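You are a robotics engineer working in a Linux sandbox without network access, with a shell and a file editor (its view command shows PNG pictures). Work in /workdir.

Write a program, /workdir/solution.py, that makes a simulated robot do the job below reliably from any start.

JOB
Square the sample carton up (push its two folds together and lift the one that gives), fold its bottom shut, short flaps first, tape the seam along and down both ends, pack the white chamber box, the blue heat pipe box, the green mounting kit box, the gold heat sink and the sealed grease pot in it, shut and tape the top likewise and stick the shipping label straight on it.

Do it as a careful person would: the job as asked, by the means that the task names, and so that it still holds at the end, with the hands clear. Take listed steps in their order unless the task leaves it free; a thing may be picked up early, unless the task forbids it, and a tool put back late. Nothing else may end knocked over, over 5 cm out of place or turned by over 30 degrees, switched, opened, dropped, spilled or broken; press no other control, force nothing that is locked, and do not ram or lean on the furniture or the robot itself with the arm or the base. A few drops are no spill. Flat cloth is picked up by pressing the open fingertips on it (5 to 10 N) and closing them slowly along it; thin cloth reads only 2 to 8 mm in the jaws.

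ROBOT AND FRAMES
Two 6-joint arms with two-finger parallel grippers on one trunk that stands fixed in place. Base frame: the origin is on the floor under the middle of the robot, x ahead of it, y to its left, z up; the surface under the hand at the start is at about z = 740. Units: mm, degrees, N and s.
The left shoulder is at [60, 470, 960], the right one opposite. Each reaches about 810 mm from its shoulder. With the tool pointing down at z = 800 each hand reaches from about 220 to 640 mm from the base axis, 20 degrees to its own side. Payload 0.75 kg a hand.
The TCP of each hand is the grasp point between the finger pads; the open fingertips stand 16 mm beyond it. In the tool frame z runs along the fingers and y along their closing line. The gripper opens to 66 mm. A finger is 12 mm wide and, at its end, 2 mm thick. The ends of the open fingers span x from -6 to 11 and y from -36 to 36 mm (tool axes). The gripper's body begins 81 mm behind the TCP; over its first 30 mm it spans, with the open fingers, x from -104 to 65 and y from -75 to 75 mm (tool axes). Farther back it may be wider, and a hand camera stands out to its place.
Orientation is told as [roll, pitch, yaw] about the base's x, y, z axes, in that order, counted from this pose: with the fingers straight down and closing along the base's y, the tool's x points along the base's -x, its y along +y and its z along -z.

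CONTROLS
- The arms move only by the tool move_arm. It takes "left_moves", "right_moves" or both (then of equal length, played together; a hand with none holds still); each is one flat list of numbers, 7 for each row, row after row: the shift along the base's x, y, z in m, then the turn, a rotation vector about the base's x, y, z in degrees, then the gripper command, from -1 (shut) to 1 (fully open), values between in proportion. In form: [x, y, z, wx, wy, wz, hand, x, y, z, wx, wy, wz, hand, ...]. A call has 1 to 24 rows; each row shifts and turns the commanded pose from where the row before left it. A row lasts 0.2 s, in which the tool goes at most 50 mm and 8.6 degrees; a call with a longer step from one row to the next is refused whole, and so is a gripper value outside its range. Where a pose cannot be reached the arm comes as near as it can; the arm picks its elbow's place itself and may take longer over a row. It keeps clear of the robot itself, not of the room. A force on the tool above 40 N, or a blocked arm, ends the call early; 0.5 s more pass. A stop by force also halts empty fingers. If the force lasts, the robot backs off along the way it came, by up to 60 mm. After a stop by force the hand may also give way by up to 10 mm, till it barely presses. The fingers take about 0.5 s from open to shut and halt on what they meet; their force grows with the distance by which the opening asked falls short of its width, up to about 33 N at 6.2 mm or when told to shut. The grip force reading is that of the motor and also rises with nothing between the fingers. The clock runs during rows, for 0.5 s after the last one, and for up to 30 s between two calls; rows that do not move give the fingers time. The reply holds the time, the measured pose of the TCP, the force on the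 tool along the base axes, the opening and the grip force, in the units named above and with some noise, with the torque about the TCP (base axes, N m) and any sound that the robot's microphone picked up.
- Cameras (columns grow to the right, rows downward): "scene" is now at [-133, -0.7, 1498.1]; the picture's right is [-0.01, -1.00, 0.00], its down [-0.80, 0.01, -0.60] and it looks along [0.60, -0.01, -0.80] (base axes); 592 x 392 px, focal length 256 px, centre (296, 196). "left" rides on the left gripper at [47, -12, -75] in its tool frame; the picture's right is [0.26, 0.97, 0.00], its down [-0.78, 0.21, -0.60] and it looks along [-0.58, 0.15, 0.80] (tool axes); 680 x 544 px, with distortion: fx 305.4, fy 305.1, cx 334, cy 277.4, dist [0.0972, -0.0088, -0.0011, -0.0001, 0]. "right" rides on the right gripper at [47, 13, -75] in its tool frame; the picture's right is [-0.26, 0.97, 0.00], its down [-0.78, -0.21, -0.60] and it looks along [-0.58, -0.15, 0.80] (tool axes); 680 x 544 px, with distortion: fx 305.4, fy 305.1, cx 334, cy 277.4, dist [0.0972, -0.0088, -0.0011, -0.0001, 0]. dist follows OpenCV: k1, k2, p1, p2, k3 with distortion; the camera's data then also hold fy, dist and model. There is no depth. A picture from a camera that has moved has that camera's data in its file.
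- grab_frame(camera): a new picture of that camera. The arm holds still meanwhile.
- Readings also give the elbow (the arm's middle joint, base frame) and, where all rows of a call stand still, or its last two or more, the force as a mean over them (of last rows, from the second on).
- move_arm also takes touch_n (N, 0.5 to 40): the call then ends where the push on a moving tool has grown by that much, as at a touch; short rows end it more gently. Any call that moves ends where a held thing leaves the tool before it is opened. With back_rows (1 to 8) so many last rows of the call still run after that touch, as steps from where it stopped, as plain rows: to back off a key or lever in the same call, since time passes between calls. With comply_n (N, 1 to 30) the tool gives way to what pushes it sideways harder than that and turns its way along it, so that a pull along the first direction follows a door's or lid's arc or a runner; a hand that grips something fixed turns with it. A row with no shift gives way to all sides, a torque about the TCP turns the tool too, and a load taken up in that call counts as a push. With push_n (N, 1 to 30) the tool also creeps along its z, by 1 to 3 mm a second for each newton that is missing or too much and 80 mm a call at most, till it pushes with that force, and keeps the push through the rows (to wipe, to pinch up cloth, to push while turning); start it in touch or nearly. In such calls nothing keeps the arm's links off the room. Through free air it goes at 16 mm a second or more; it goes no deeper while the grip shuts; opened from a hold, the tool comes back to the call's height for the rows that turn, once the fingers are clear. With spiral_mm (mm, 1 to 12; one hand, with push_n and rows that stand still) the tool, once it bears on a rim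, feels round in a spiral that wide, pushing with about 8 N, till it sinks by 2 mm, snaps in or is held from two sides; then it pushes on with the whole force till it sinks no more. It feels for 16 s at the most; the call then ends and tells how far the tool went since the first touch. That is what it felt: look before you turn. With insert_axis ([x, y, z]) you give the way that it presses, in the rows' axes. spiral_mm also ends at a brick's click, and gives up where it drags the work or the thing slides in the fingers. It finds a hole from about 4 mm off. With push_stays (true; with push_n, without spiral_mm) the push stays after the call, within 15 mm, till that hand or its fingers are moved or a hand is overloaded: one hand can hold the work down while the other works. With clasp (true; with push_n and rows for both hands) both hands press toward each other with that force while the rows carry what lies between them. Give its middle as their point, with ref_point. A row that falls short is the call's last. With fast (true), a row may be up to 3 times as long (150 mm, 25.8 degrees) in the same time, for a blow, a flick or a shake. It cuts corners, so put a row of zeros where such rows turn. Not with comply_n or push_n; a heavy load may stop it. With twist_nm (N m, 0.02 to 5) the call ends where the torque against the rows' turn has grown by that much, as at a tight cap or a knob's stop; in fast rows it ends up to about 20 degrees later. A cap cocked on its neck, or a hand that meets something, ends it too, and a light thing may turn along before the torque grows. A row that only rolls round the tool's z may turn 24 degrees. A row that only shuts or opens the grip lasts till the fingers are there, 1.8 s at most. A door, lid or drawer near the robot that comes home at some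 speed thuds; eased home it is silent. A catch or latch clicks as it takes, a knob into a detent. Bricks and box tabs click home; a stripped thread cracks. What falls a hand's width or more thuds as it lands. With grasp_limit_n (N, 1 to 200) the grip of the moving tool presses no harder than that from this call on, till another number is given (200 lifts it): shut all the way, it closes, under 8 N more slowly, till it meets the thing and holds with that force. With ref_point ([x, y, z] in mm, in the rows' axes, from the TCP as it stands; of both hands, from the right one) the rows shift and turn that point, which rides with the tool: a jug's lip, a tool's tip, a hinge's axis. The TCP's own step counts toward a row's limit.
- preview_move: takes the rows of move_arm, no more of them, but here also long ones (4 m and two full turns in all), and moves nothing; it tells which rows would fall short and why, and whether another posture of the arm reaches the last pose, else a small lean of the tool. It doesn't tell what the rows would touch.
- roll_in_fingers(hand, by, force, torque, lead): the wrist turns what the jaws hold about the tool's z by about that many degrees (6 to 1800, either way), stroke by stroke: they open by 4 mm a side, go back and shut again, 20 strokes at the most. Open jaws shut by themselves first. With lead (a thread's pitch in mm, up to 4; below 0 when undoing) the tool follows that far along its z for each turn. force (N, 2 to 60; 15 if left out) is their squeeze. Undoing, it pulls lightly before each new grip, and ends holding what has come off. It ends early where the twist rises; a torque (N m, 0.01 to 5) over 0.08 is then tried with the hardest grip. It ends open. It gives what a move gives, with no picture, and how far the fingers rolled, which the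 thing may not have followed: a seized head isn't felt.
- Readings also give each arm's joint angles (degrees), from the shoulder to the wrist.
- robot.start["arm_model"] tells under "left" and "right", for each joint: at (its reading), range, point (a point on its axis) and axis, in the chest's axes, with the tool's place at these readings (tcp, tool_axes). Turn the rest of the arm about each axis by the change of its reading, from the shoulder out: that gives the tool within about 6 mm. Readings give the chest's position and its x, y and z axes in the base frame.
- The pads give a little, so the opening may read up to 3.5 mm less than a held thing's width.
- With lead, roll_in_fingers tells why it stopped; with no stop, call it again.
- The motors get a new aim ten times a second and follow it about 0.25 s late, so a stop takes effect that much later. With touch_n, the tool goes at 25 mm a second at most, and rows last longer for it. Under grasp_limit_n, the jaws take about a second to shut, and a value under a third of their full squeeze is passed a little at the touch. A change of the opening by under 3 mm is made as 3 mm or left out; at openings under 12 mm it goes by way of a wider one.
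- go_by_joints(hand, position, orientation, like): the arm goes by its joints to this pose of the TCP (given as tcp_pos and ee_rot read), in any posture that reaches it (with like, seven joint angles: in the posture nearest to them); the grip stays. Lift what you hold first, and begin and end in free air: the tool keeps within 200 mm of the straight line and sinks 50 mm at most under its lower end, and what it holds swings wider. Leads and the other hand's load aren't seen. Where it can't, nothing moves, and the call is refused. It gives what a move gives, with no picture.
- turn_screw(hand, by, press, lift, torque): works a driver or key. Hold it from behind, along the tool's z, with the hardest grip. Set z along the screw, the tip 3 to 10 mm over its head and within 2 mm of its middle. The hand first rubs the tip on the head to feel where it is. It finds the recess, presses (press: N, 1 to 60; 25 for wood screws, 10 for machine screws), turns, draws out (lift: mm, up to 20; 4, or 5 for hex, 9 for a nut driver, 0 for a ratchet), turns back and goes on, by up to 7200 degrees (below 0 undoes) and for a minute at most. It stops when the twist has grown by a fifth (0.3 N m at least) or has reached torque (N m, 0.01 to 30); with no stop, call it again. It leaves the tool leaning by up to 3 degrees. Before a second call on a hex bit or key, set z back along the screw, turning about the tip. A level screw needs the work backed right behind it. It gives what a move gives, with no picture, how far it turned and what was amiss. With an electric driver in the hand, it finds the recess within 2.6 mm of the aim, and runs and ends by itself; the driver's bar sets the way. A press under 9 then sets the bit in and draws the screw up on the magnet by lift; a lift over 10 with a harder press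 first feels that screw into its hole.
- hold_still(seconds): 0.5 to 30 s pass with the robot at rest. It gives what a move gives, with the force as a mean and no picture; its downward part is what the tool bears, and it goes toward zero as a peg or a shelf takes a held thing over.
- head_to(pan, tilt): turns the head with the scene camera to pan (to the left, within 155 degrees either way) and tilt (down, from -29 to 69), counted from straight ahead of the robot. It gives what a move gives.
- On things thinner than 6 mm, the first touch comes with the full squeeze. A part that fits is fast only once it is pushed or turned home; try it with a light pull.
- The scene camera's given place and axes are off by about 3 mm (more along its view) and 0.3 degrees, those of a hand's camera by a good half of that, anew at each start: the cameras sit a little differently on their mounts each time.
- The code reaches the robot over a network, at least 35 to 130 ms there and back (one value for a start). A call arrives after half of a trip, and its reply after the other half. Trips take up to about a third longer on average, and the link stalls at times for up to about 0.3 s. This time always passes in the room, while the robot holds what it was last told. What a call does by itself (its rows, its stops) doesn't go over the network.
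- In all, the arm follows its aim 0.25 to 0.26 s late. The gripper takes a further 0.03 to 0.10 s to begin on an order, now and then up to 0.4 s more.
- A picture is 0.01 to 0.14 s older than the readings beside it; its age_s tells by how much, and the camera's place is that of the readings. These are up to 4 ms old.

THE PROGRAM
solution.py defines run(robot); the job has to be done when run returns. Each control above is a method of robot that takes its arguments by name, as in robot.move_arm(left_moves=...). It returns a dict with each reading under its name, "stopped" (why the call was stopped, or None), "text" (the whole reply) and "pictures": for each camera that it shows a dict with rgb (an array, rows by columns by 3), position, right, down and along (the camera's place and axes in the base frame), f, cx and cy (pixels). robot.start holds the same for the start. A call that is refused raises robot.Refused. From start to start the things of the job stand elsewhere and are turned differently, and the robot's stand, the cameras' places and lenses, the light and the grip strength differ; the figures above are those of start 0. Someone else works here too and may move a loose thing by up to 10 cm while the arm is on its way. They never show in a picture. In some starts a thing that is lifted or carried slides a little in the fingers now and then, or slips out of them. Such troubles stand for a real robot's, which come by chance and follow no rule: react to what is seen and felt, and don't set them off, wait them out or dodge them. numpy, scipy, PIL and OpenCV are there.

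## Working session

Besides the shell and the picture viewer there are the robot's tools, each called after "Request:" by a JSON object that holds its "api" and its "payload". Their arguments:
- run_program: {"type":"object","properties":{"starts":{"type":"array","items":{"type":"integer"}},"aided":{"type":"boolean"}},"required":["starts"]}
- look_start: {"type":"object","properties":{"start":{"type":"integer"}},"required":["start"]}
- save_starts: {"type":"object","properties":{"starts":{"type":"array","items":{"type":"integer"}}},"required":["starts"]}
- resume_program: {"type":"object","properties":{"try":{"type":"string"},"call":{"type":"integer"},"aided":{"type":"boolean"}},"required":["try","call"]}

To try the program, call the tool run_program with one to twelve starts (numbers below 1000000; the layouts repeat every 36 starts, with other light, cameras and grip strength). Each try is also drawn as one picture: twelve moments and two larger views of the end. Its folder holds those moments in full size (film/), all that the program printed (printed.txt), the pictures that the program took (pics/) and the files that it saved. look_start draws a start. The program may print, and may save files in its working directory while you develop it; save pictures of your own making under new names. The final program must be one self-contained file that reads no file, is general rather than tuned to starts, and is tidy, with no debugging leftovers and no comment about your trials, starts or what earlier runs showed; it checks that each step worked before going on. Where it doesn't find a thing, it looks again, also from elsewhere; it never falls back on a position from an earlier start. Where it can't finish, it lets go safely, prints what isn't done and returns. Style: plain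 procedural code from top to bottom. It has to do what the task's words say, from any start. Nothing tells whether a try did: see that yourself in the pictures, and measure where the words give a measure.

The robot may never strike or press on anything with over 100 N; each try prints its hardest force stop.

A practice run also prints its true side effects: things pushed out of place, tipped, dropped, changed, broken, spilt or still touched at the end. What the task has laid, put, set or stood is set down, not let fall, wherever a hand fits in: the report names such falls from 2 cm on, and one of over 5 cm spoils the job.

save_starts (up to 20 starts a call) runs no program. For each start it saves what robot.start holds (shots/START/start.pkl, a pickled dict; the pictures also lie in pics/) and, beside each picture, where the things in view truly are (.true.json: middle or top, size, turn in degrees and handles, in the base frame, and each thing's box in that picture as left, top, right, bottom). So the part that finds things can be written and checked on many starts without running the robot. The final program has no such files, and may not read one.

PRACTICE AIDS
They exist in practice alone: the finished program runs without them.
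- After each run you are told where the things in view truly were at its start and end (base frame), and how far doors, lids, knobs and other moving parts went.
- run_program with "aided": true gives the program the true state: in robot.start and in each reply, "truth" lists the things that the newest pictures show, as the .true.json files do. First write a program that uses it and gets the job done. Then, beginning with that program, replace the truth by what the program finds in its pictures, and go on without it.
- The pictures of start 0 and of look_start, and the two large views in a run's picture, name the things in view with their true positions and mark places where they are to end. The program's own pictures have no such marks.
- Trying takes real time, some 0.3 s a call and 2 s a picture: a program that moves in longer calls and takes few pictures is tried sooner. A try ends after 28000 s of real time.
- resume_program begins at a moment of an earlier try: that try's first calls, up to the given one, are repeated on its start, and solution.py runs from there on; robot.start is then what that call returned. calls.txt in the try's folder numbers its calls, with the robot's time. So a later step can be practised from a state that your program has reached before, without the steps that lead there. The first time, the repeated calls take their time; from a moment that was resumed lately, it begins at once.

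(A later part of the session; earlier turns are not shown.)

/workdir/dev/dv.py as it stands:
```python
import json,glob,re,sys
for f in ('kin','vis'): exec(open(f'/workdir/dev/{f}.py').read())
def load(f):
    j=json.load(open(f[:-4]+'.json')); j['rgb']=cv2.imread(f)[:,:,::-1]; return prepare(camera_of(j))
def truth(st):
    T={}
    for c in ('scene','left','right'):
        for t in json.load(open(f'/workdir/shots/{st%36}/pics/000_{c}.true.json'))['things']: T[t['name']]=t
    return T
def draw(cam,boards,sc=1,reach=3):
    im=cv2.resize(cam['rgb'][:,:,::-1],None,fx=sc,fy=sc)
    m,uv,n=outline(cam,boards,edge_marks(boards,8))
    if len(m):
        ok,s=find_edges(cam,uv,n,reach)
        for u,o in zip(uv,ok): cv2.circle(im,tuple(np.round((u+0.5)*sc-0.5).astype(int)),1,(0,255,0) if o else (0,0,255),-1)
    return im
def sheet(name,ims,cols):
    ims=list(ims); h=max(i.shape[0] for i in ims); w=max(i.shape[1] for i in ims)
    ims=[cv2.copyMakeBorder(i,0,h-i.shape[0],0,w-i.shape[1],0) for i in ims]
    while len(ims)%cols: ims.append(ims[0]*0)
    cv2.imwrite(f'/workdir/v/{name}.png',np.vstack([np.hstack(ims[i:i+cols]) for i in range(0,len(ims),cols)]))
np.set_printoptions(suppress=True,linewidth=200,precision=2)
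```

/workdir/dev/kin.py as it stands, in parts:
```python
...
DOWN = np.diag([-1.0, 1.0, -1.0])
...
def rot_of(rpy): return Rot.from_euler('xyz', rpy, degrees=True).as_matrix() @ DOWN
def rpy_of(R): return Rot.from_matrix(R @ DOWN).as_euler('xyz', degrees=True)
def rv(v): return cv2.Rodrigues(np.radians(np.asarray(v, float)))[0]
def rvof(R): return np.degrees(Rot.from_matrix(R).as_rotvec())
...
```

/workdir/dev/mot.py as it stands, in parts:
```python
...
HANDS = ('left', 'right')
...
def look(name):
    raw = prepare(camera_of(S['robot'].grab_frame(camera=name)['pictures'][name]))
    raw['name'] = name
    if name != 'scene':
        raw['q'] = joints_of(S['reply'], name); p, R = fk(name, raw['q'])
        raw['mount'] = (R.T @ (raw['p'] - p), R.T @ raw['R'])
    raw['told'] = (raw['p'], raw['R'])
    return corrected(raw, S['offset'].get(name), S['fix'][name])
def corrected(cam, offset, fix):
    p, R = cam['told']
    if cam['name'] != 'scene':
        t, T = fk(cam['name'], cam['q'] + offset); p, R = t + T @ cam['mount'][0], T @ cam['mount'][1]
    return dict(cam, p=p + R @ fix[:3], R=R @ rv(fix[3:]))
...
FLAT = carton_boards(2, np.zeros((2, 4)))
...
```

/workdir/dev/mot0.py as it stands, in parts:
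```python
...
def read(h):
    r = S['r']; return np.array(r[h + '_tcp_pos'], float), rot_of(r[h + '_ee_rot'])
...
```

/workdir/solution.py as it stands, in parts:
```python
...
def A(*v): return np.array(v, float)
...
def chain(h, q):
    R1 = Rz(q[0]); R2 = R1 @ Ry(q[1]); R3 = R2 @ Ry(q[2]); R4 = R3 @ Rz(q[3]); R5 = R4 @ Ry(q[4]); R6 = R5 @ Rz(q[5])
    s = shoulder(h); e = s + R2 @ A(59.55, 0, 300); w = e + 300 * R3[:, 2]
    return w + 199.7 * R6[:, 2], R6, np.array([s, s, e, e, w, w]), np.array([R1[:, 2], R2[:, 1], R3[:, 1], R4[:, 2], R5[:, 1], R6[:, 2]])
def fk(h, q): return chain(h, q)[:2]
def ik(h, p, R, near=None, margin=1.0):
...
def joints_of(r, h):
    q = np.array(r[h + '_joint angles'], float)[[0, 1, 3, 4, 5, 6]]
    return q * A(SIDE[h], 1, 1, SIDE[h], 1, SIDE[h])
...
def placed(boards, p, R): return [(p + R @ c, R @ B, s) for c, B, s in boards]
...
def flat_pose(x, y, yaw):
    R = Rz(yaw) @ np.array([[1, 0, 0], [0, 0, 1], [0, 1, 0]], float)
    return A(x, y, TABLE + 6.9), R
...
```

```bash
cd /workdir/runs; ls; for d in 006*; do grep -v '^[lrch]' $d/printed.txt | cut -c1-420; done; tail -n 3 006_start0/calls.txt
```

```text
002_start1
004_start0
005_start0
005_start5
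006_start0
006_start1
006_start5
[3] flat [433.31, -110.28, -72.4]
[27] calibrated [426.25, -113.39, -72.08] 607 1062 0.16 [0.73, 0.25, -0.36, -1.09, 2.15, 0.68] [1.07, -0.15, -0.06, -1.86, 1.16, -0.05] [0.56, 0.72, 0.44, -0.1, 0.08, 0.05, 0.52, -0.06, -0.65, 0.01, 0.04, 0.02, 1.02, 1.97, -2.9, -0.22, 0.11, -0.08]
[27] CHECKPOINT cal 006_start0 27
[55] TEXT left hand out of reach, approached as far as the arm can: row 10 (row 10: the arm can't take that pose from this posture; short by 8.0 mm and 3.0 degrees)
[56] TEXT left hand out of reach, approached as far as the arm can: row 1 (row 1: the arm can't take that pose from this posture; short by 27.0 mm and 8.0 degrees)
[58] TEXT left hand out of reach, approached as far as the arm can: row 1 (row 1: the arm can't take that pose from this posture; short by 7.0 mm and 0.0 degrees)
[61] TEXT left hand out of reach, approached as far as the arm can: row 6 (row 6: joint 6 at its end (1 is at the shoulder); short by 11.0 mm and 6.0 degrees)
[75] TEXT left hand out of reach, approached as far as the arm can: row 10 (row 10: the arm is stretched; short by 10.0 mm and 3.0 degrees)
[79] shut r p [453.0, -321.0, 1013.0] err [33.4, -100.6, 112.7] [19.7, 9.1, -28.8] F [-9.1, -0.8, -1.9] w 0.0 q [11.0, 11.0, 87.0, 22.0, 82.0, -53.0]
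[82] 30 r p [453.0, -320.0, 1013.0] err [33.3, -100.4, 112.7] [19.6, 9.4, -28.5] F [-9.7, -0.5, -3.5] w 30.0 q [11.0, 11.0, 87.0, 22.0, 82.0, -53.0]
[83] TEXT left hand out of reach, approached as far as the arm can: row 1 (row 1: the arm is stretched; short by 28.0 mm and 8.0 degrees)
[84] above r p [460.0, -315.0, 918.0] err [33.7, -101.4, 118.2] [19.8, 9.0, -28.4] F [1.6, 0.3, 3.6] w 0.0 q [11.0, 18.0, 97.0, 23.0, 67.0, -59.0]
[87] settled r p [465.0, -290.0, 902.0] err [38.4, -76.2, 102.2] [20.5, 6.2, -26.0] F [-7.9, -2.4, 0.1] w 0.0 q [15.0, 19.0, 97.0, 24.0, 61.0, -60.0]
[88] STOP stopped in row 5 (right hand): the force on the tool changed by as much as was asked; the commanded pose now lies on the row's line, as far along as the tool got
[88] touch r p [466.0, -288.0, 895.0] err [0.2, 0.0, -0.1] [-0.0, 0.0, -0.0] F [-3.4, -1.0, -2.5] w 0.0 q [15.0, 20.0, 98.0, 24.0, 60.0, -61.0]
time_s: 159.3
stopped in row 5 (right hand): the force on the tool changed by as much as was asked; the commanded pose now lies on the row's line, as far along as the tool got
[89] still r p [466.0, -289.0, 897.0] err [-0.6, -1.1, 1.7] [-0.4, 0.6, 0.0] F [-6.8, -1.7, -2.2] w 0.0 q [15.0, 20.0, 97.0, 24.0, 61.0, -60.0]
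[90] up r p [425.0, -217.0, 807.0] err [-0.9, -4.0, 7.2] [0.2, 0.6, -0.0] F [-7.0, -5.5, 2.2] w 0.0 q [34.0, 31.0, 96.0, 1.0, 54.0, -56.0]
[91] up r p [425.0, -217.0, 888.0] err [-1.7, -3.4, -11.6] [-1.3, 1.9, 0.1] F [1.1, 0.8, -4.9] w 0.0 q [35.0, 24.0, 90.0, -0.0, 68.0, -55.0]
[3] flat [296.15, -72.72, -89.99]
[27] calibrated [282.01, -81.17, -90.45] 380 958 0.11 [0.15, 0.38, -0.29, -1.36, 0.41, 0.86] [0.45, -0.11, 0.41, -2.62, 1.31, -1.77] [0.26, -0.58, -0.28, 0.08, 0.03, 0.02, 0.26, -0.53, 0.01, 0.07, 0.03, 0.01, 2.33, 3.0, 0.18, -0.48, 0.37, 0.08]
[27] CHECKPOINT cal 006_start1 27
[78] shut r p [417.0, -222.0, 905.0] err [-2.9, -2.1, 5.4] [0.3, 2.0, -0.1] F [-6.2, -3.8, -1.7] w 0.0 q [34.0, 21.0, 92.0, 1.0, 69.0, -56.0]
[81] 30 r p [417.0, -222.0, 905.0] err [-2.6, -2.1, 5.3] [0.3, 1.9, -0.1] F [-0.1, 0.5, 2.4] w 29.9 q [34.0, 21.0, 92.0, 1.0, 69.0, -56.0]
[82] TEXT left hand out of reach, approached as far as the arm can: row 10 (row 10: the arm can't take that pose from this posture; short by 16.0 mm and 4.0 degrees)
[83] above r p [282.0, -186.0, 804.0] err [-0.3, -5.0, 4.3] [0.2, 2.0, -0.0] F [3.4, 2.9, 0.4] w 0.0 q [51.0, 20.0, 117.0, 2.0, 45.0, -41.0]
[86] settled r p [280.0, -183.0, 798.0] err [-1.6, -1.7, -2.3] [-0.4, -0.0, 0.1] F [-3.6, -4.6, 1.9] w 0.0 q [53.0, 21.0, 117.0, -0.0, 43.0, -37.0]
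[87] STOP stopped in row 8 (right hand): the force on the tool changed by as much as was asked; the commanded pose now lies on the row's line, as far along as the tool got
[87] touch r p [281.0, -181.0, 776.0] err [0.3, 0.1, 0.4] [0.1, -0.1, -0.1] F [0.6, 1.5, -2.9] w 0.0 q [53.0, 24.0, 117.0, -0.0, 39.0, -38.0]
time_s: 151.8
stopped in row 8 (right hand): the force on the tool changed by as much as was asked; the commanded pose now lies on the row's line, as far along as the tool got
[88] still r p [281.0, -181.0, 776.0] err [0.3, 0.1, 0.4] [0.1, 0.0, -0.1] F [0.8, 1.6, -3.0] w 0.0 q [53.0, 24.0, 117.0, -0.0, 39.0, -38.0]
[89] up r p [279.0, -184.0, 793.0] err [-2.9, -2.8, -6.5] [-1.3, 0.9, 0.1] F [-0.9, -0.9, -6.1] w 0.0 q [53.0, 22.0, 117.0, -0.0, 43.0, -37.0]
[90] up r p [281.0, -182.0, 892.0] err [-0.6, -0.7, -8.0] [-1.0, 0.6, -0.4] F [0.3, 0.1, -5.2] w 0.0 q [53.0, 10.0, 111.0, -0.0, 60.0, -37.0]
[3] flat [371.23, -89.99, -96.83]
[29] calibrated [357.3, -94.71, -97.79] 481 996 0.17 [-0.87, 0.22, -0.48, -1.35, 0.14, 0.31] [0.35, 0.05, 0.24, -1.0, 0.92, -1.48] [-0.61, 0.23, 0.89, -0.04, -0.03, -0.01, -0.1, 0.19, 1.77, -0.07, -0.04, -0.03, 1.09, 3.04, -4.2, -0.4, 0.22, 0.12]
[29] CHECKPOINT cal 006_start5 29
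[76] TEXT left hand out of reach, approached as far as the arm can: row 11 (row 11: the arm can't take that pose from this posture; short by 17.0 mm and 5.0 degrees)
[80] shut r p [391.0, -292.0, 1000.0] err [-29.4, -72.2, 100.3] [6.6, 5.2, 0.1] F [-6.8, -3.6, -1.8] w 0.0 q [24.0, 5.0, 95.0, 8.0, 82.0, -67.0]
[83] 30 r p [391.0, -292.0, 1000.0] err [-29.3, -71.8, 100.4] [6.7, 5.2, 0.1] F [-5.7, -2.9, -0.9] w 30.0 q [24.0, 5.0, 95.0, 8.0, 82.0, -67.0]
[84] TEXT left hand out of reach, approached as far as the arm can: row 1 (row 1: the arm can't take that pose from this posture; short by 27.0 mm and 8.0 degrees)
[85] above r p [330.0, -269.0, 897.0] err [-27.3, -74.7, 97.0] [6.2, 5.9, 0.5] F [5.6, 3.8, -0.9] w 0.0 q [32.0, 5.0, 117.0, 10.0, 60.0, -64.0]
[88] settled r p [333.0, -242.0, 890.0] err [-24.5, -47.8, 90.3] [7.1, 1.8, 2.3] F [-5.1, -4.7, 0.1] w 0.0 q [36.0, 7.0, 116.0, 8.0, 55.0, -61.0]
[89] STOP stopped in row 4 (right hand): the force on the tool changed by as much as was asked; the commanded pose now lies on the row's line, as far along as the tool got
[89] touch r p [334.0, -242.0, 883.0] err [-0.1, -0.2, 0.2] [0.0, 0.0, -0.0] F [0.1, -0.2, -2.4] w 0.0 q [36.0, 8.0, 117.0, 8.0, 53.0, -61.0]
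time_s: 152.0
stopped in row 4 (right hand): the force on the tool changed by as much as was asked; the commanded pose now lies on the row's line, as far along as the tool got
[90] still r p [334.0, -242.0, 883.0] err [-0.6, -0.8, 0.1] [-0.3, 0.1, 0.1] F [-1.0, -0.3, -2.7] w 0.0 q [36.0, 8.0, 117.0, 8.0, 54.0, -61.0]
[91] up r p [355.0, -199.0, 805.0] err [-1.9, -4.5, 5.5] [-0.1, 0.4, 0.3] F [-5.4, -4.2, 2.5] w 0.0 q [42.0, 25.0, 108.0, 0.0, 48.0, -48.0]
[92] up r p [356.0, -199.0, 888.0] err [-1.3, -4.7, -11.6] [-1.3, 1.4, 0.1] F [0.4, -0.3, -4.9] w 0.0 q [42.0, 17.0, 102.0, -0.0, 64.0, -48.0]
89 160.5 s move_arm
90 162.1 s move_arm
91 163.4 s move_arm
```

```bash
cd /workdir/runs; ls -l --time-style=full-iso 006*/solution.py 006*/ck_cal.pkl 006*/calls.pkl | awk '{print $7,$9}' | cut -c1-8,19-; cd ../dev; cat >> dv.py <<'EOF'
exec(open('/workdir/dev/mot.py').read())
def log(*a): print(*a)
def calls(run): return pickle.load(open(f'/workdir/runs/{run}/calls.pkl','rb'))
def run_cams(run, fixed=True):
    """cameras of a run in order, as look() gave them: (call index, cam)"""
    fs=[f for f in sorted(glob.glob(f'/workdir/runs/{run}/pics/*.png')) if not f.split('/')[-1].startswith('000')]
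    C=calls(run); out=[]; last=None
    n=sum(c[0]=='grab_frame' for c in C); fs=fs[len(fs)-n:]
    for i,(name,kw,r,st) in enumerate(C):
        if name!='grab_frame': last=r; continue
        f=fs[len(out)]; h=kw['camera']; assert h in f.split('/')[-1]
        raw=load(f); raw['name']=h; raw['file']=f; raw['truth']={t['name']:t for t in r.get('truth',[])}; raw['reply']=last; raw['state']=st
        if h!='scene' and last is not None:
            raw['q']=joints_of(last,h); p,R=fk(h,raw['q']); raw['mount']=(R.T@(raw['p']-p),R.T@raw['R'])
        raw['told']=(raw['p'],raw['R'])
        out.append(corrected(raw,st['offset'].get(h),st['fix'][h]) if fixed and (h=='scene' or last is not None) else raw)
    return out
EOF
cat > t.py <<'EOF'
from dv import *
# servo model
D={h:[] for h in HANDS}
for run in ('006_start0','006_start1','006_start5'):
    C=[c for c in calls(run) if c[0]=='move_arm']
    for a,b in zip(C[:55],C[1:55]):
        for h in HANDS:
            if h+'_moves' not in b[1]: continue
            q=joints_of(b[2],h); qa=ik(h,*b[3]['aim'][h],near=q,margin=-5); qp=ik(h,*a[3]['aim'][h],near=joints_of(a[2],h),margin=-5)
            if qa is None or qp is None or np.abs(qa-q).max()>4: continue
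            p,R,P,Ax=chain(h,q); tau=np.array([np.cross(Ax[j],(p-P[j])/1000)@b[2][h+'_force']+Ax[j]@b[2][h+'_ft_torque'] for j in range(6)])
            D[h].append((run,q,qa-q,qa-joints_of(a[2],h),tau))
def grav(h,q):
    p,R,P,Ax=chain(h,q)
    L=[(1,(P[1]+P[2])/2,0.8),(2,P[2]+0.35*(P[4]-P[2]),0.32),(3,P[2]+0.85*(P[4]-P[2]),0.42),(5,p-R@A(15,0,115),0.75)]
    return np.array([sum(np.cross((c-P[j])/1000,A(0,0,-9.81*m))@Ax[j] for k,c,m in L if k>=j) for j in range(6)])
for h in HANDS:
  for run in ('006_start0','006_start1','006_start5'):
    d=[x for x in D[h] if x[0]==run]; E=np.array([x[2] for x in d]); M=np.array([x[3] for x in d]); T=np.array([x[4] for x in d]); G=np.array([grav(h,x[1]) for x in d]); o=[]
    for j in range(6):
        k=np.abs(M[:,j])>2.5; X=np.column_stack([np.sign(M[k,j]),np.ones(k.sum())]); c=np.linalg.lstsq(X,E[k,j],rcond=None)[0]
        kp=np.linalg.lstsq(np.column_stack([np.radians(E[:,j]),np.ones(len(E))]),T[:,j],rcond=None)[0]
        o.append('f%.2f b%.2f sd%.2f kp%.0f(%.2f)'%(*c,(E[k,j]-X@c).std(),-kp[0],np.corrcoef(E[:,j],T[:,j])[0,1]))
    print(h[0],len(d),' | '.join(o))
cams=run_cams('006_start5')[:11]; st=pickle.load(open('/workdir/runs/006_start5/ck_cal.pkl','rb'))
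B=placed(FLAT,*flat_pose(357.3,-94.71,-97.79))
sheet('m',[draw(corrected(c,st['offset'].get(c['name']),st['fix'][c['name']]),B,0.6) for c in cams],4)
c=run_cams('006_start1')[11:]
sheet('a',[(255*(x['rgb'][:,:,::-1]/255.)**0.6).astype(np.uint8) for x in c],2)
EOF
timeout 100 python3 t.py
```

```text
21:14:22 006_start0/calls.pkl
21:11:25 006_start0/ck_cal.pkl
21:09:49 006_start0/solution.py
21:14:05 006_start1/calls.pkl
21:11:21 006_start1/ck_cal.pkl
21:09:47 006_start1/solution.py
21:14:10 006_start5/calls.pkl
21:11:26 006_start5/ck_cal.pkl
21:09:48 006_start5/solution.py
l 31 f0.07 b-0.57 sd0.30 kp-12(0.09) | f1.08 b-0.08 sd0.52 kp18(-0.31) | f0.84 b0.20 sd0.67 kp119(-0.73) | f0.50 b0.76 sd1.13 kp-4(0.20) | f0.51 b-0.83 sd1.12 kp-39(0.47) | f0.09 b-0.76 sd1.26 kp-0(0.04)
l 44 f0.05 b-0.57 sd0.32 kp37(-0.29) | f0.84 b-0.16 sd0.49 kp7(-0.15) | f0.62 b0.30 sd0.54 kp156(-0.74) | f0.41 b0.94 sd0.58 kp4(-0.15) | f0.44 b-0.90 sd0.74 kp-40(0.36) | f0.22 b-1.05 sd0.92 kp-0(0.15)
l 45 f0.21 b-0.36 sd0.27 kp20(-0.16) | f0.81 b-0.28 sd0.64 kp12(-0.33) | f0.43 b0.63 sd0.61 kp100(-0.56) | f0.60 b0.46 sd1.26 kp-4(0.25) | f0.42 b-0.91 sd0.70 kp-28(0.27) | f0.36 b-0.50 sd1.32 kp-1(0.31)
r 31 f0.09 b0.19 sd0.33 kp33(-0.19) | f1.10 b-0.40 sd0.38 kp13(-0.35) | f0.55 b0.54 sd0.47 kp160(-0.83) | f0.20 b-0.49 sd0.75 kp6(-0.19) | f0.66 b-0.95 sd0.73 kp-61(0.60) | f0.12 b0.01 sd0.89 kp-0(0.01)
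r 44 f0.23 b0.74 sd0.44 kp28(-0.35) | f1.05 b-0.18 sd0.52 kp19(-0.36) | f0.43 b0.88 sd0.65 kp95(-0.54) | f0.44 b-0.97 sd0.87 kp1(-0.03) | f0.49 b-1.34 sd0.94 kp-19(0.25) | f0.69 b0.82 sd0.99 kp-0(0.01)
r 46 f0.26 b0.35 sd0.43 kp14(-0.18) | f1.16 b-0.07 sd0.75 kp24(-0.59) | f0.45 b0.72 sd0.73 kp77(-0.53) | f0.70 b-0.90 sd0.91 kp-4(0.26) | f0.68 b-1.05 sd0.83 kp-22(0.28) | f0.76 b0.72 sd1.41 kp0(-0.17)
```

View /workdir/v/m.png

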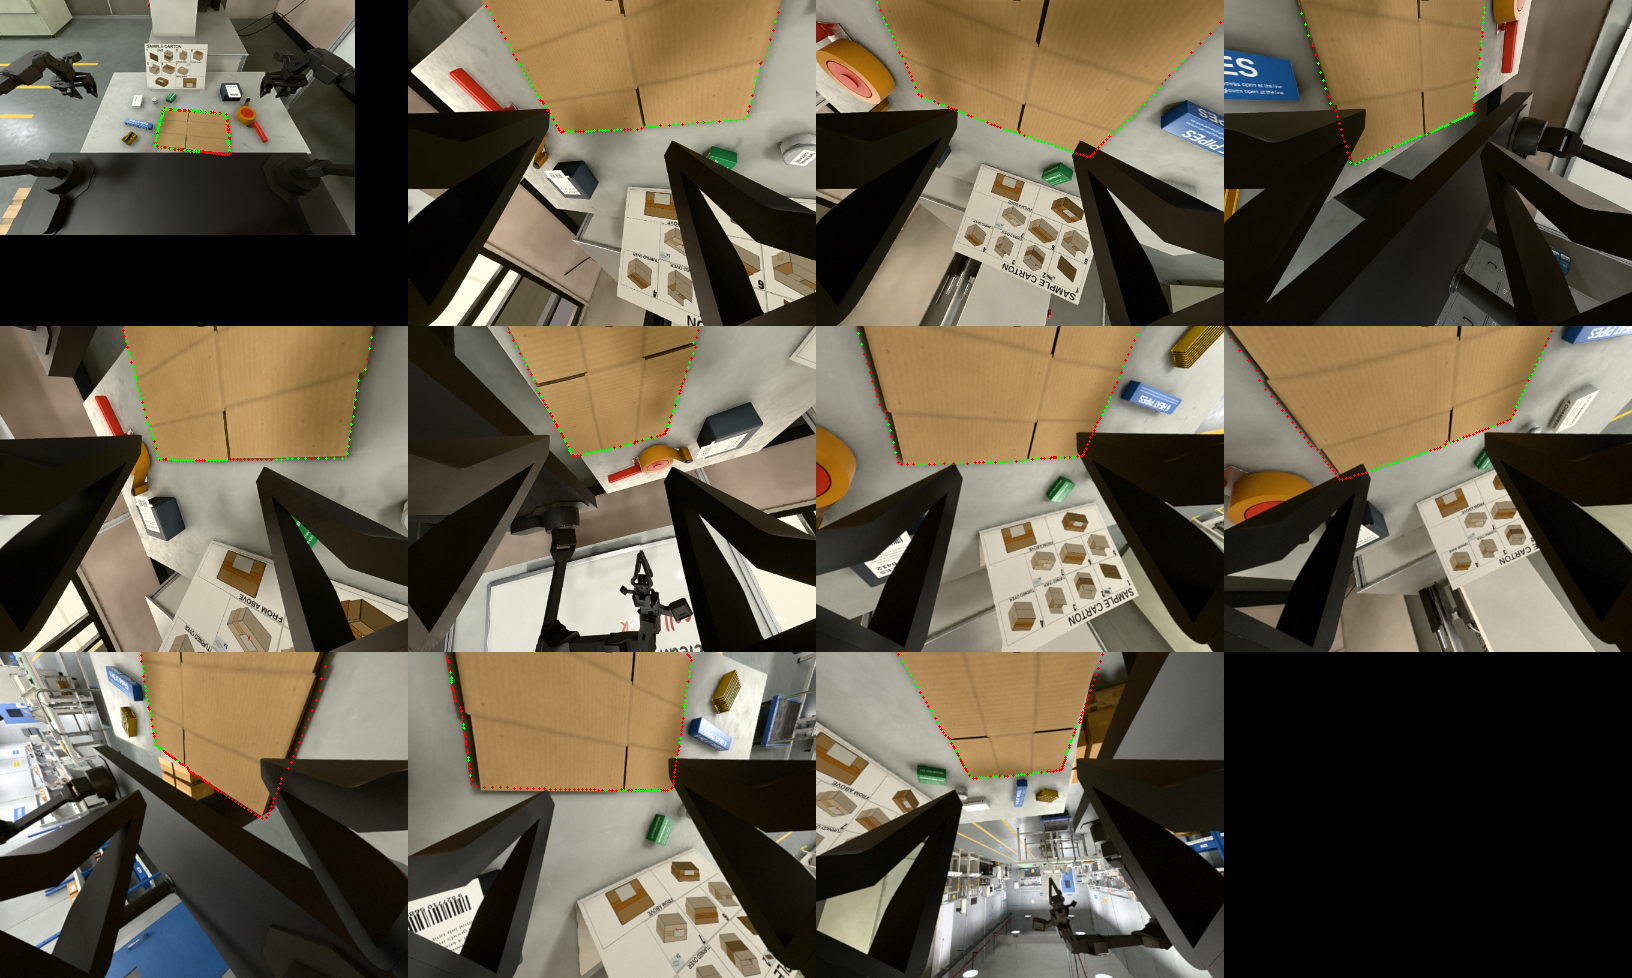

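View /workdir/v/a.png

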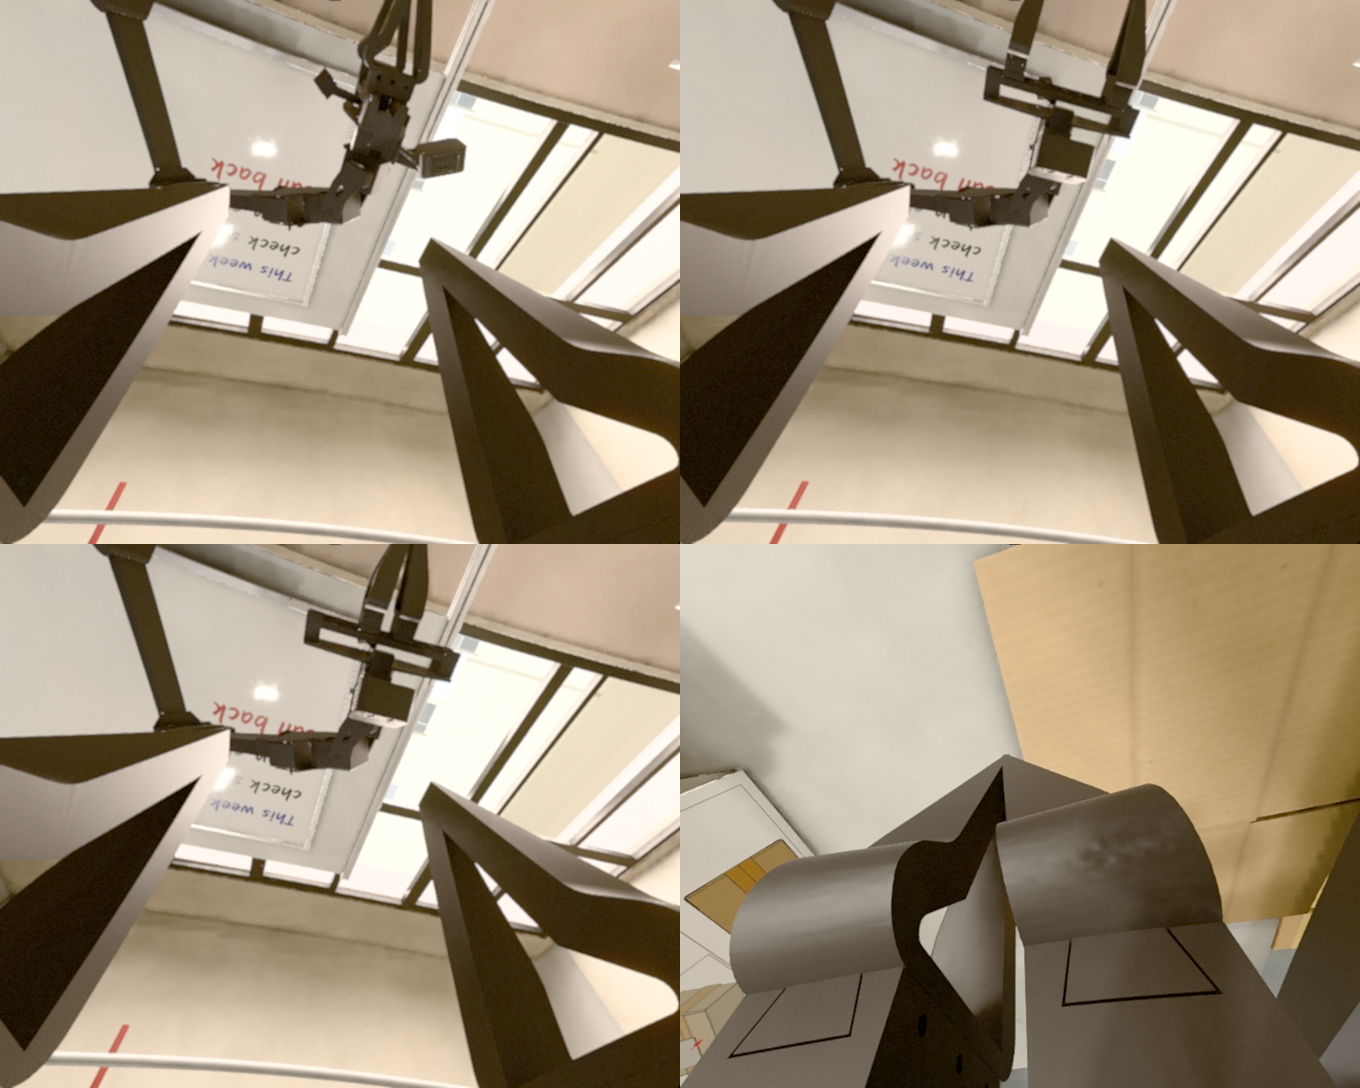

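```bash
cd /workdir/dev; cat > t.py <<'EOF'
from dv import *
np.set_printoptions(precision=1)
C=[c for c in calls('006_start1') if c[0] in('move_arm','hold_still')]
h='right'
for a,b in list(zip(C,C[1:]))[7:42]:
    q=joints_of(b[2],h); qa=ik(h,*b[3]['aim'][h],near=q,margin=-5)
    p,R,P,Ax=chain(h,q); tau=np.array([np.cross(Ax[j],(p-P[j])/1000)@b[2][h+'_force']+Ax[j]@b[2][h+'_ft_torque'] for j in range(6)])
    if h+'_moves' not in b[1] and b[0]!='hold_still': continue
    print(b[0][0],len(b[1].get(h+'_moves',[]))//7,'move',qa-joints_of(a[2],h),'e',qa-q,'tau',tau,'dp',b[3]['aim'][h][0]-b[2][h+'_tcp_pos'])
EOF
timeout 100 python3 t.py | sed 's/  */ /g'
```

```text
m 7 move [ 24.4 11.9 3.2 16.1 -18.9 -9.6] e [ 1. 0.8 1. -0.9 -1.4 0.8] tau [-0.3 -1.3 -1.2 -0. 0.1 -0. ] dp [ -1.7 1.8 -10.1]
m 9 move [ 11. 4.4 2.7 -10.9 -9.2 65.8] e [-0.3 1.2 0.6 1. -0.7 -1. ] tau [ 0.1 -1.3 -1.6 0. -0.3 -0. ] dp [ -0.2 0.6 -10.4]
m 22 move [-63.6 -2.7 28.6 53.3 19. 54. ] e [-1.1 0.9 2. 2.6 -1. -4.3] tau [-0.7 0.4 -1.6 0.4 -1.6 -0.1] dp [-0.3 -0.2 -6.1]
m 24 move [ 24.1 29.9 -49. -17.1 12.7 -144.3] e [ 0.6 0.9 -0.3 -0.8 -0.4 -0.8] tau [ 1.4 0.2 2.7 -0.4 1.5 0.1] dp [ 1.1 1.8 -6.6]
m 1 move [ 0.6 0.9 -0.3 -0.8 -0.4 -0.8] e [ 0.5 0.9 -0.3 -0.8 -0.5 -0.8] tau [ 1.1 0.1 2.6 -0.5 1.5 0. ] dp [ 0.9 1.6 -6.7]
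m 15 move [ 9.1 -44.3 36.5 -6.1 -23.9 -80.8] e [ 1. -1.6 2.4 -0.4 -3.5 -0.3] tau [-1.1 -0.1 -2.4 0.3 -1.3 0.1] dp [-1.7 -0.8 -6.4]
m 14 move [ -3.6 2.7 -15.2 -34.6 12.3 109.7] e [ 0.6 0.8 0.7 -1.5 -0.8 1.4] tau [0.2 0.4 2.4 0.2 1.1 0. ] dp [ 2.4 -1.3 -7.3]
m 7 move [-10.8 40. -33.4 8.5 7.9 -62.1] e [ 0.3 -0.4 1.4 -1.2 -2.1 0.1] tau [1. 1. 3.5 0. 2. 0. ] dp [ 1.7 -1.1 -5.4]
h 0 move [ 0.3 -0.4 1.4 -1.2 -2.1 0.1] e [ 0.4 -0.5 1.6 -1.2 -2.2 0.1] tau [ 0.5 0.2 2.6 -0.1 1.7 0. ] dp [ 1.1 -1.2 -5.7]
m 1 move [ 0.3 1.4 -0.2 -1.2 -2.2 -0. ] e [ 0.3 -0.3 1.4 -1.2 -2.2 0.1] tau [ 0.7 0.8 3.4 -0.1 2.1 0. ] dp [ 2.2 -1.1 -5.2]
m 6 move [ -6.2 -21.3 34.2 39.1 10.5 -14.3] e [ 0.3 -1.7 1.6 -0.4 -1.6 -0.9] tau [-1.2 0.6 -2. 0.5 -1.8 0. ] dp [-4.9 0.7 -1.5]
m 1 move [-3. -0.8 2.7 -2. -0.7 -4.5] e [ 0.2 -0.8 1.3 -1.2 -1.7 -1.1] tau [-0.5 0.4 -1.4 0.7 -1.2 -0. ] dp [-2.1 -1.5 -6.6]
m 15 move [ 61. -13. -1.7 -76.5 -26.6 95.5] e [ 0.7 -0.6 0.4 -1.4 -0.6 1.4] tau [ 0.1 1.3 0.9 0.3 0.1 -0. ] dp [0.5 0.5 3.1]
m 1 move [ 4.1 -1.5 2.6 -2.2 -0.1 5.2] e [ 0.8 -0.4 1.1 -1.1 -0.1 1.7] tau [ 0.3 0.1 -2.5 -0.4 -1.7 0. ] dp [-2. -2. -2.2]
m 6 move [-30.8 24.1 1. -16.7 -38.1 19.6] e [ 0.2 1.3 0.1 -2.1 -0.1 2.7] tau [ 0.8 -2. -1.9 -0.1 -0.4 0. ] dp [ 1.7 -1.1 -9. ]
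m 1 move [ 1.1 1.3 -1.4 -1. 1.6 1.8] e [ 0.7 1.3 -0.6 -1.7 0.6 2.3] tau [-1.1 0.8 2.9 0.2 1.3 -0.1] dp [ 2.1 3.3 -4.6]
m 11 move [ -23.9 -12.1 -9.8 52.4 31.4 -107.7] e [ 0.4 -2.2 1.7 -1. -2.4 0.3] tau [ 0. 2. 1.6 -0.3 -0.1 -0. ] dp [-1.5 -1.2 5.6]
h 0 move [ 0.4 -2.2 1.7 -1. -2.4 0.3] e [ 0.5 -2. 1.9 -1.2 -2.6 0.5] tau [ 0.1 1.1 -0.2 0. -0.6 0. ] dp [-1.6 -1. 3.3]
m 1 move [-1.9 -0.6 4.7 -0.2 -6.4 -2.8] e [ 0.5 -0.7 2.3 -1.2 -3.1 0.9] tau [ 0.1 -1. -1.8 0.2 -0.6 -0. ] dp [-0.6 -1.4 -8.1]
m 11 move [ 5.2 -29. 37. 2.3 -19.8 6.5] e [ 1.7 -1.1 2.2 -1.9 -3.3 2.3] tau [-0.7 -0.1 -2.4 -0.1 -1.3 -0. ] dp [-1.9 0.7 -6. ]
m 2 move [ 6.1 -4.1 6.4 -4.1 -5.5 7.5] e [ 2.1 -0.5 1.9 -2.4 -3.3 2.9] tau [-0.8 -0.3 -2.4 -0.1 -1.2 0. ] dp [-1. 0.9 -7.4]
m 9 move [ 31.8 40.3 -48.8 -39.4 19.5 90. ] e [ 0.7 1.1 -0.2 -1.2 0.2 1.3] tau [-1. 0.8 3.1 0.2 1.7 0. ] dp [ 0.9 3.2 -5.5]
m 1 move [-0.8 1.4 0. -1. -0.9 0.2] e [ 0.1 0.9 0.2 -0.7 -0.4 0.8] tau [ 0.3 -0.3 1.3 0.3 1.2 -0. ] dp [ 2.2 0.7 -7.2]
m 6 move [ -9. -6.8 10.1 38.6 -7.3 -31.9] e [ 0.4 -1.1 0.8 -0.7 -1. 0.3] tau [-0.7 0.1 -3. 0.1 -1.8 -0. ] dp [-1.7 -0.7 3.3]
m 1 move [-1.8 4.1 -3.7 0.2 -1.1 -2.3] e [ 0.5 0.7 -0.1 -1. -1. 0.5] tau [ 1.1 1. 3.4 -0.2 2. -0.1] dp [ 3.3 2.2 -4.9]
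m 7 move [-11.6 8.5 -4.1 -12.6 1.9 -54.3] e [ 0.5 -0. 1.2 -1.8 -2.4 0.8] tau [1. 0.9 3.5 0.2 1.9 0. ] dp [ 2.5 -1.1 -5.5]
h 0 move [ 0.5 -0. 1.2 -1.8 -2.4 0.8] e [ 0.6 -0.1 1.4 -1.7 -2.5 1. ] tau [-0. 0.6 2.4 -0.1 1.3 0. ] dp [ 1.6 -0.5 -5.7]
m 2 move [ 4.1 -3.2 5.2 -2.5 -3.3 4.8] e [ 1. -2. 2. -1.8 -2.5 1.4] tau [-0.8 0.1 -2.9 -0.1 -1.9 0. ] dp [-2.5 1. 5.1]
m 11 move [ 8.2 5.6 5.5 -17.5 6.2 74.8] e [ 0.8 1.5 0.2 -1.2 -0.1 1.4] tau [-0.3 -1.1 -1. -0.2 -0.4 -0. ] dp [ -1.7 0.6 -10.2]
m 1 move [ 0.2 0.4 -0.5 -1.2 1.5 0.4] e [ 0.4 0.3 -0.5 -1.1 -0.1 0.8] tau [0.1 1.2 1.5 0.3 0.2 0. ] dp [3.4 0.3 0.6]
m 13 move [ 11.1 -10.8 -19.6 6.9 9.3 28.4] e [ 0.4 -1.4 0.2 -0.1 -0.3 0.6] tau [-0.3 2.3 1.5 -0.2 -0.2 -0. ] dp [-4.1 0.4 9.4]
m 1 move [ 6. -1.3 1.9 -1.4 -1.5 6.3] e [ 0.4 -1.1 0.8 -0.2 -0.5 0.6] tau [-0.1 -0.6 -3.6 -0.1 -2.3 0. ] dp [-4.3 -0.2 3.6]
m 8 move [-33.2 -38.8 64.7 -14.6 -32.1 -75. ] e [ 1.9 0.5 1.9 -3.7 -2.5 5. ] tau [ 0.7 -0.3 -2.5 0.1 -1.3 0. ] dp [ 0.7 -0.1 -8.3]
m 1 move [-8.1 3.8 3.3 -1.1 -9.8 -4.8] e [ 1.8 1.6 1.9 -4.2 -2.9 5.3] tau [ 0.1 -0.7 -0.9 -0. 0.2 -0. ] dp [ 0.6 -0.5 -12. ]
m 14 move [ 22.5 12.8 5.1 130. 3.4 -55. ] e [ 0.9 1.5 0.5 1.7 -0.3 -1.8] tau [-0. -1.2 -1.3 0.3 0.4 -0. ] dp [ -0.5 2.1 -10.1]
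```

```bash
cd /workdir/dev; cat > t.py <<'EOF'
from dv import *
np.set_printoptions(precision=1)
for run in ('006_start1','006_start5'):
  C=[c for c in calls(run) if c[0] in('move_arm','hold_still')]
  for h in HANDS:
    o=[];X=[];Y=[];last=None
    for b in C[:52]:
        if h+'_moves' not in b[1]: continue
        R=rot_of(b[2][h+'_ee_rot']); e=rvof(R@b[3]['aim'][h][1].T); o.append(str(e))
    print(run,h,' '.join(o[:26]))
# regress joint errors with a free constant bias
for run in ('006_start0','006_start1','006_start5'):
  C=[c for c in calls(run) if c[0]=='move_arm'][:52]
  for h in HANDS:
    D=[(a,b) for a,b in zip(C,C[1:]) if h+'_moves' in b[1]]
    def res(x):
        out=[]
        for a,b in D:
            q=joints_of(b[2],h); p,R=b[3]['aim'][h]; qa=ik(h,p+x[:3],rv(x[3:6])@R,near=q,margin=-9)
            if qa is None or np.abs(b[2][h+'_tcp_pos']-p).max()>15: continue
            m=qa-joints_of(a[2],h); qp=qa-x[6:12]*np.clip(m/(np.abs(x[6:12])+.01),-1,1); qp[1:3]+=x[12:14]
            pp,RR=fk(h,qp); out.append(np.r_[pp-b[2][h+'_tcp_pos'],3*rvof(RR@rot_of(b[2][h+'_ee_rot']).T)])
        return np.array(out)
    s=least_squares(lambda x:np.r_[res(x).ravel(),x[12:]],np.r_[np.zeros(6),[.3]*6,0,0],loss='soft_l1')
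    print(run,h,s.x[:6],np.round(s.x[6:],2).tolist(),res(s.x).std(0)/[1,1,1,3,3,3])
EOF
timeout 200 python3 t.py | sed 's/  */ /g'
```

```text
006_start1 left [-0.2 0.8 -0.1] [0.2 0.6 0.2] [ 0.4 -0.5 0.1] [ 1.8 1.4 -0.7] [-0.4 0.5 1.2] [-0.5 0.4 0.9] [ 1. 2.3 -0.4] [-0.2 0.9 -0.7] [-0.1 0.4 0.6] [-0.3 0.8 0.7] [-1.2 0.4 -0.2] [-0.9 0.3 0. ] [0. 1.7 0.2] [-0.1 1.5 0.1] [-1.4 0.7 -0.2] [-0.9 1.2 0. ] [-0.4 1.1 0.2] [-0.2 3.1 0.3] [-0.9 1.4 -0.4] [-1.1 -0.5 -0.1] [-0.7 0.3 0.7] [-0.8 0.4 0.2] [-0.8 2.2 -0.3] [-0.5 2.4 -0.5] [-0.6 1.1 0.5] [-0.6 1.5 0.2]
006_start1 right [0.6 0.5 0.3] [ 1. 0. -0.1] [ 0.5 -1.1 -0.3] [-1.4 1.5 0.9] [ 0.7 0.6 -1.2] [ 0.6 0.4 -1.2] [0. 2.4 0.6] [ 1.3 -0.3 0.8] [ 1. 1.1 -0. ] [1. 1.3 0. ] [0.5 1.9 0.2] [ 1.2 1.5 -0. ] [-0.6 1.5 0.3] [0.2 0.6 0.5] [ 0.7 -0.1 0.8] [0.5 0.1 0.7] [0.6 2.8 0.3] [1. 1.2 0.8] [0.9 1.7 0.7] [1.1 1.4 0.6] [0.9 0.1 0.5] [ 0.7 -0.1 0.4] [-0.1 1.3 0. ] [0.8 0.6 0. ] [1.2 1.6 0.1] [0.5 2.8 0.2]
006_start5 left [-0.1 0.6 -0.2] [-0.2 0.3 0.4] [ 1.7 0. -0.3] [ 2. 1.4 -1.2] [ 1.9 1.6 -1. ] [0.7 4.8 6.8] [-0.4 0.8 1.2] [ 1. 2.7 -0.5] [-0.4 -0. -0.4] [-1.5 0.2 0.4] [-1.3 0.6 -0.1] [-1. 1.1 -1.2] [-0.9 0.5 -0.8] [-1.4 0. -0.1] [-1. 1.4 0. ] [-0.7 0.1 0.3] [-0.5 0.6 0. ] [-1.3 0.7 -0.7] [-1.1 0.7 -0.5] [-1.6 -0.4 0. ] [-1.1 -0. -0. ] [-0.5 3.1 -0.9] [-0.6 2.4 -1. ] [-0.7 1.1 -0. ] [-0.9 0.8 -0.3] [-1.7 1.2 0.1]
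006_start5 right [0.5 0.6 0.1] [ 0.4 0.3 -0.4] [-0.6 0. 0. ] [-1.7 0. 1. ] [-1.6 0.1 0.9] [ 0.7 0.6 -1.5] [ 0.7 0.5 -1.4] [0.2 2.4 1. ] [0.7 1.1 0.4] [ 1.1 0.4 -0. ] [1.6 1.7 0. ] [ 1.2 1.5 -0.4] [ 0.4 2.7 -0.1] [0.6 1.8 0.5] [1. 0.6 0.7] [1.1 0.5 0.2] [0.6 0.9 0.3] [0.8 1.7 1.4] [1.1 1.2 0.7] [0.8 1.7 0.6] [0.5 1.6 0.5] [ 1.5 -0.3 0.2] [ 1.5 -0. 0.2] [-0. 1.2 0.3] [0.3 0.8 0.6] [ 0.2 -1. 0. ]
006_start0 left [-0.3 0.7 8.6 -1. 0.2 -0.2] [0.19, 0.74, 0.55, 0.26, 0.2, 0.29, 0.66, 0.51] [0.7 0.8 2.2 0.6 0.6 0.4]
006_start0 right [-0.2 0.2 6. 0.7 0.3 0. ] [0.18, 0.93, 0.48, 0.18, 0.4, 0.31, 0.72, 0.14] [0.5 0.5 2. 0.4 0.6 0.4]
006_start1 left [-1. -0.1 4.9 -0.7 0.1 -0.1] [0.21, 0.81, 0.53, 0.15, 0.25, 0.24, 0.57, 0.19] [0.8 0.9 2. 0.4 0.6 0.4]
006_start1 right [ 1. -0. 10. 1.1 0.1 0.2] [0.23, 0.73, 0.45, 0.25, 0.29, 0.26, 0.57, 0.43] [0.8 0.6 2.2 0.5 0.6 0.4]
006_start5 left [ 0.5 -0.3 7.5 -0.9 -0.2 -0.2] [0.19, 0.79, 0.43, 0.22, 0.21, 0.33, 0.86, 0.23] [1. 1. 2. 0.6 0.8 1. ]
006_start5 right [-0.1 0.8 7.8 1. 0.3 0.3] [0.24, 0.83, 0.44, 0.29, 0.32, 0.36, 0.62, 0.2] [1.1 0.9 2.1 0.6 0.6 0.4]
```

```bash
cd /workdir/dev; cat > t.py <<'EOF'
from dv import *
def grav(h,q):
    p,R,P,Ax=chain(h,q)
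    L=[(1,(P[1]+P[2])/2,0.8),(2,P[2]+0.35*(P[4]-P[2]),0.32),(3,P[2]+0.85*(P[4]-P[2]),0.42),(5,p-R@A(-10,0,125),0.85)]
    return np.array([sum(np.cross((c-P[j])/1000,A(0,0,-9.81*m))@Ax[j] for k,c,m in L if k>=j) for j in range(6)])
sets=[]
for run in ('006_start0','006_start1','006_start5'):
  C=[c for c in calls(run) if c[0]=='move_arm'][:52]; d=pickle.load(open(f'/workdir/shots/{run[9:]}/start.pkl','rb'))
  for h in HANDS:
    D=[]
    for a,b in zip(C,C[1:]):
        if h+'_moves' not in b[1]: continue
        q=joints_of(b[2],h); p,R=b[3]['aim'][h]; R=R@rot_of(d[h+'_ee_rot']).T@DOWN; qa=ik(h,p,R,near=q,margin=-9)
        if qa is None or np.abs(b[2][h+'_tcp_pos']-p).max()>15 or q[4]<15 or np.abs(qa-q).max()>4: continue
        J=np.column_stack([(ik(h,p+e,R,near=q,margin=-9)-qa) for e in np.eye(3)])
        D.append((q,qa,qa-joints_of(a[2],h),grav(h,q),J))
    q0=joints_of(d,h); sets.append((h,[np.array(v) for v in zip(*D)],q0,grav(h,q0)))
def res(x):
    out=[]
    for k,(h,(q,qa,m,g,J),q0,g0) in enumerate(sets):
        qa=qa+J@x[24+3*k:27+3*k]; f=x[:6]+x[6:12]*np.abs(g)
        out.append(qa-q+x[12:18]*g+x[18:24]-f*np.tanh(m/1.5))
    return np.vstack(out)
s=least_squares(lambda x:np.r_[res(x).ravel(),x[6:12]*0.3,x[18:24]*30],np.zeros(42),loss='soft_l1',f_scale=0.2); x=s.x
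np.set_printoptions(precision=3)
print(x[:24].reshape(4,6)); print(res(x).std(0)); print(x[24:].reshape(6,3).round(1))
for h,_,q0,g0 in sets: 
    p,R=fk(h,q0-x[12:18]*g0); print((p-fk(h,q0)[0]).round(1),rpy_of(R).round(1))
e=res(x); i=0
for h,(q,qa,m,g,J),q0,g0 in sets:
    E=np.array([fk(h,a+b)[0]-fk(h,a)[0] for a,b in zip(q,e[i:i+len(q)])]); i+=len(q); print(E.std(0).round(1),np.abs(E).max(0).round(1))
EOF
timeout 200 python3 t.py
```

```text
[[ 0.221  0.683  0.464  0.322  0.393  0.225]
 [-0.     0.074  0.016  0.415 -0.467 -0.657]
 [ 1.437  0.177  0.05   0.175  0.515 -3.262]
 [ 0.002  0.001 -0.     0.001  0.001  0.008]]
[0.235 0.309 0.327 0.515 0.35  0.433]
[[-0.3  2.5  8.3]
 [ 0.2 -1.1  6.8]
 [-0.4  1.7  7. ]
 [ 0.6 -2.9  8.6]
 [ 0.4  1.1  6.9]
 [-0.  -1.3  8.8]]
[-0.8  1.3  9.2] [-0.5 -0.1 -0.1]
[-0.2 -0.2 10.1] [ 0.5 -0.4  0.2]
[-0.5  0.4  8.7] [-0.4 -0.3 -0.1]
[-0.1 -0.  12.9] [ 0.7 -0.5 -0. ]
[-0.  -0.   8.5] [-0.3 -0.4 -0.2]
[-0.1 -0.  11.3] [ 0.6 -0.3  0.1]
[0.7 0.9 1.9] [2.6 3.9 5.5]
[0.6 0.7 2.1] [1.4 2.6 8.3]
[1.  0.9 1.7] [4.1 3.2 5.5]
[0.8 0.9 1.8] [2.8 4.2 6. ]
[1.  1.2 1.3] [3.8 5.1 3.6]
[1.2 0.8 1.5] [3.1 4.4 4. ]
```

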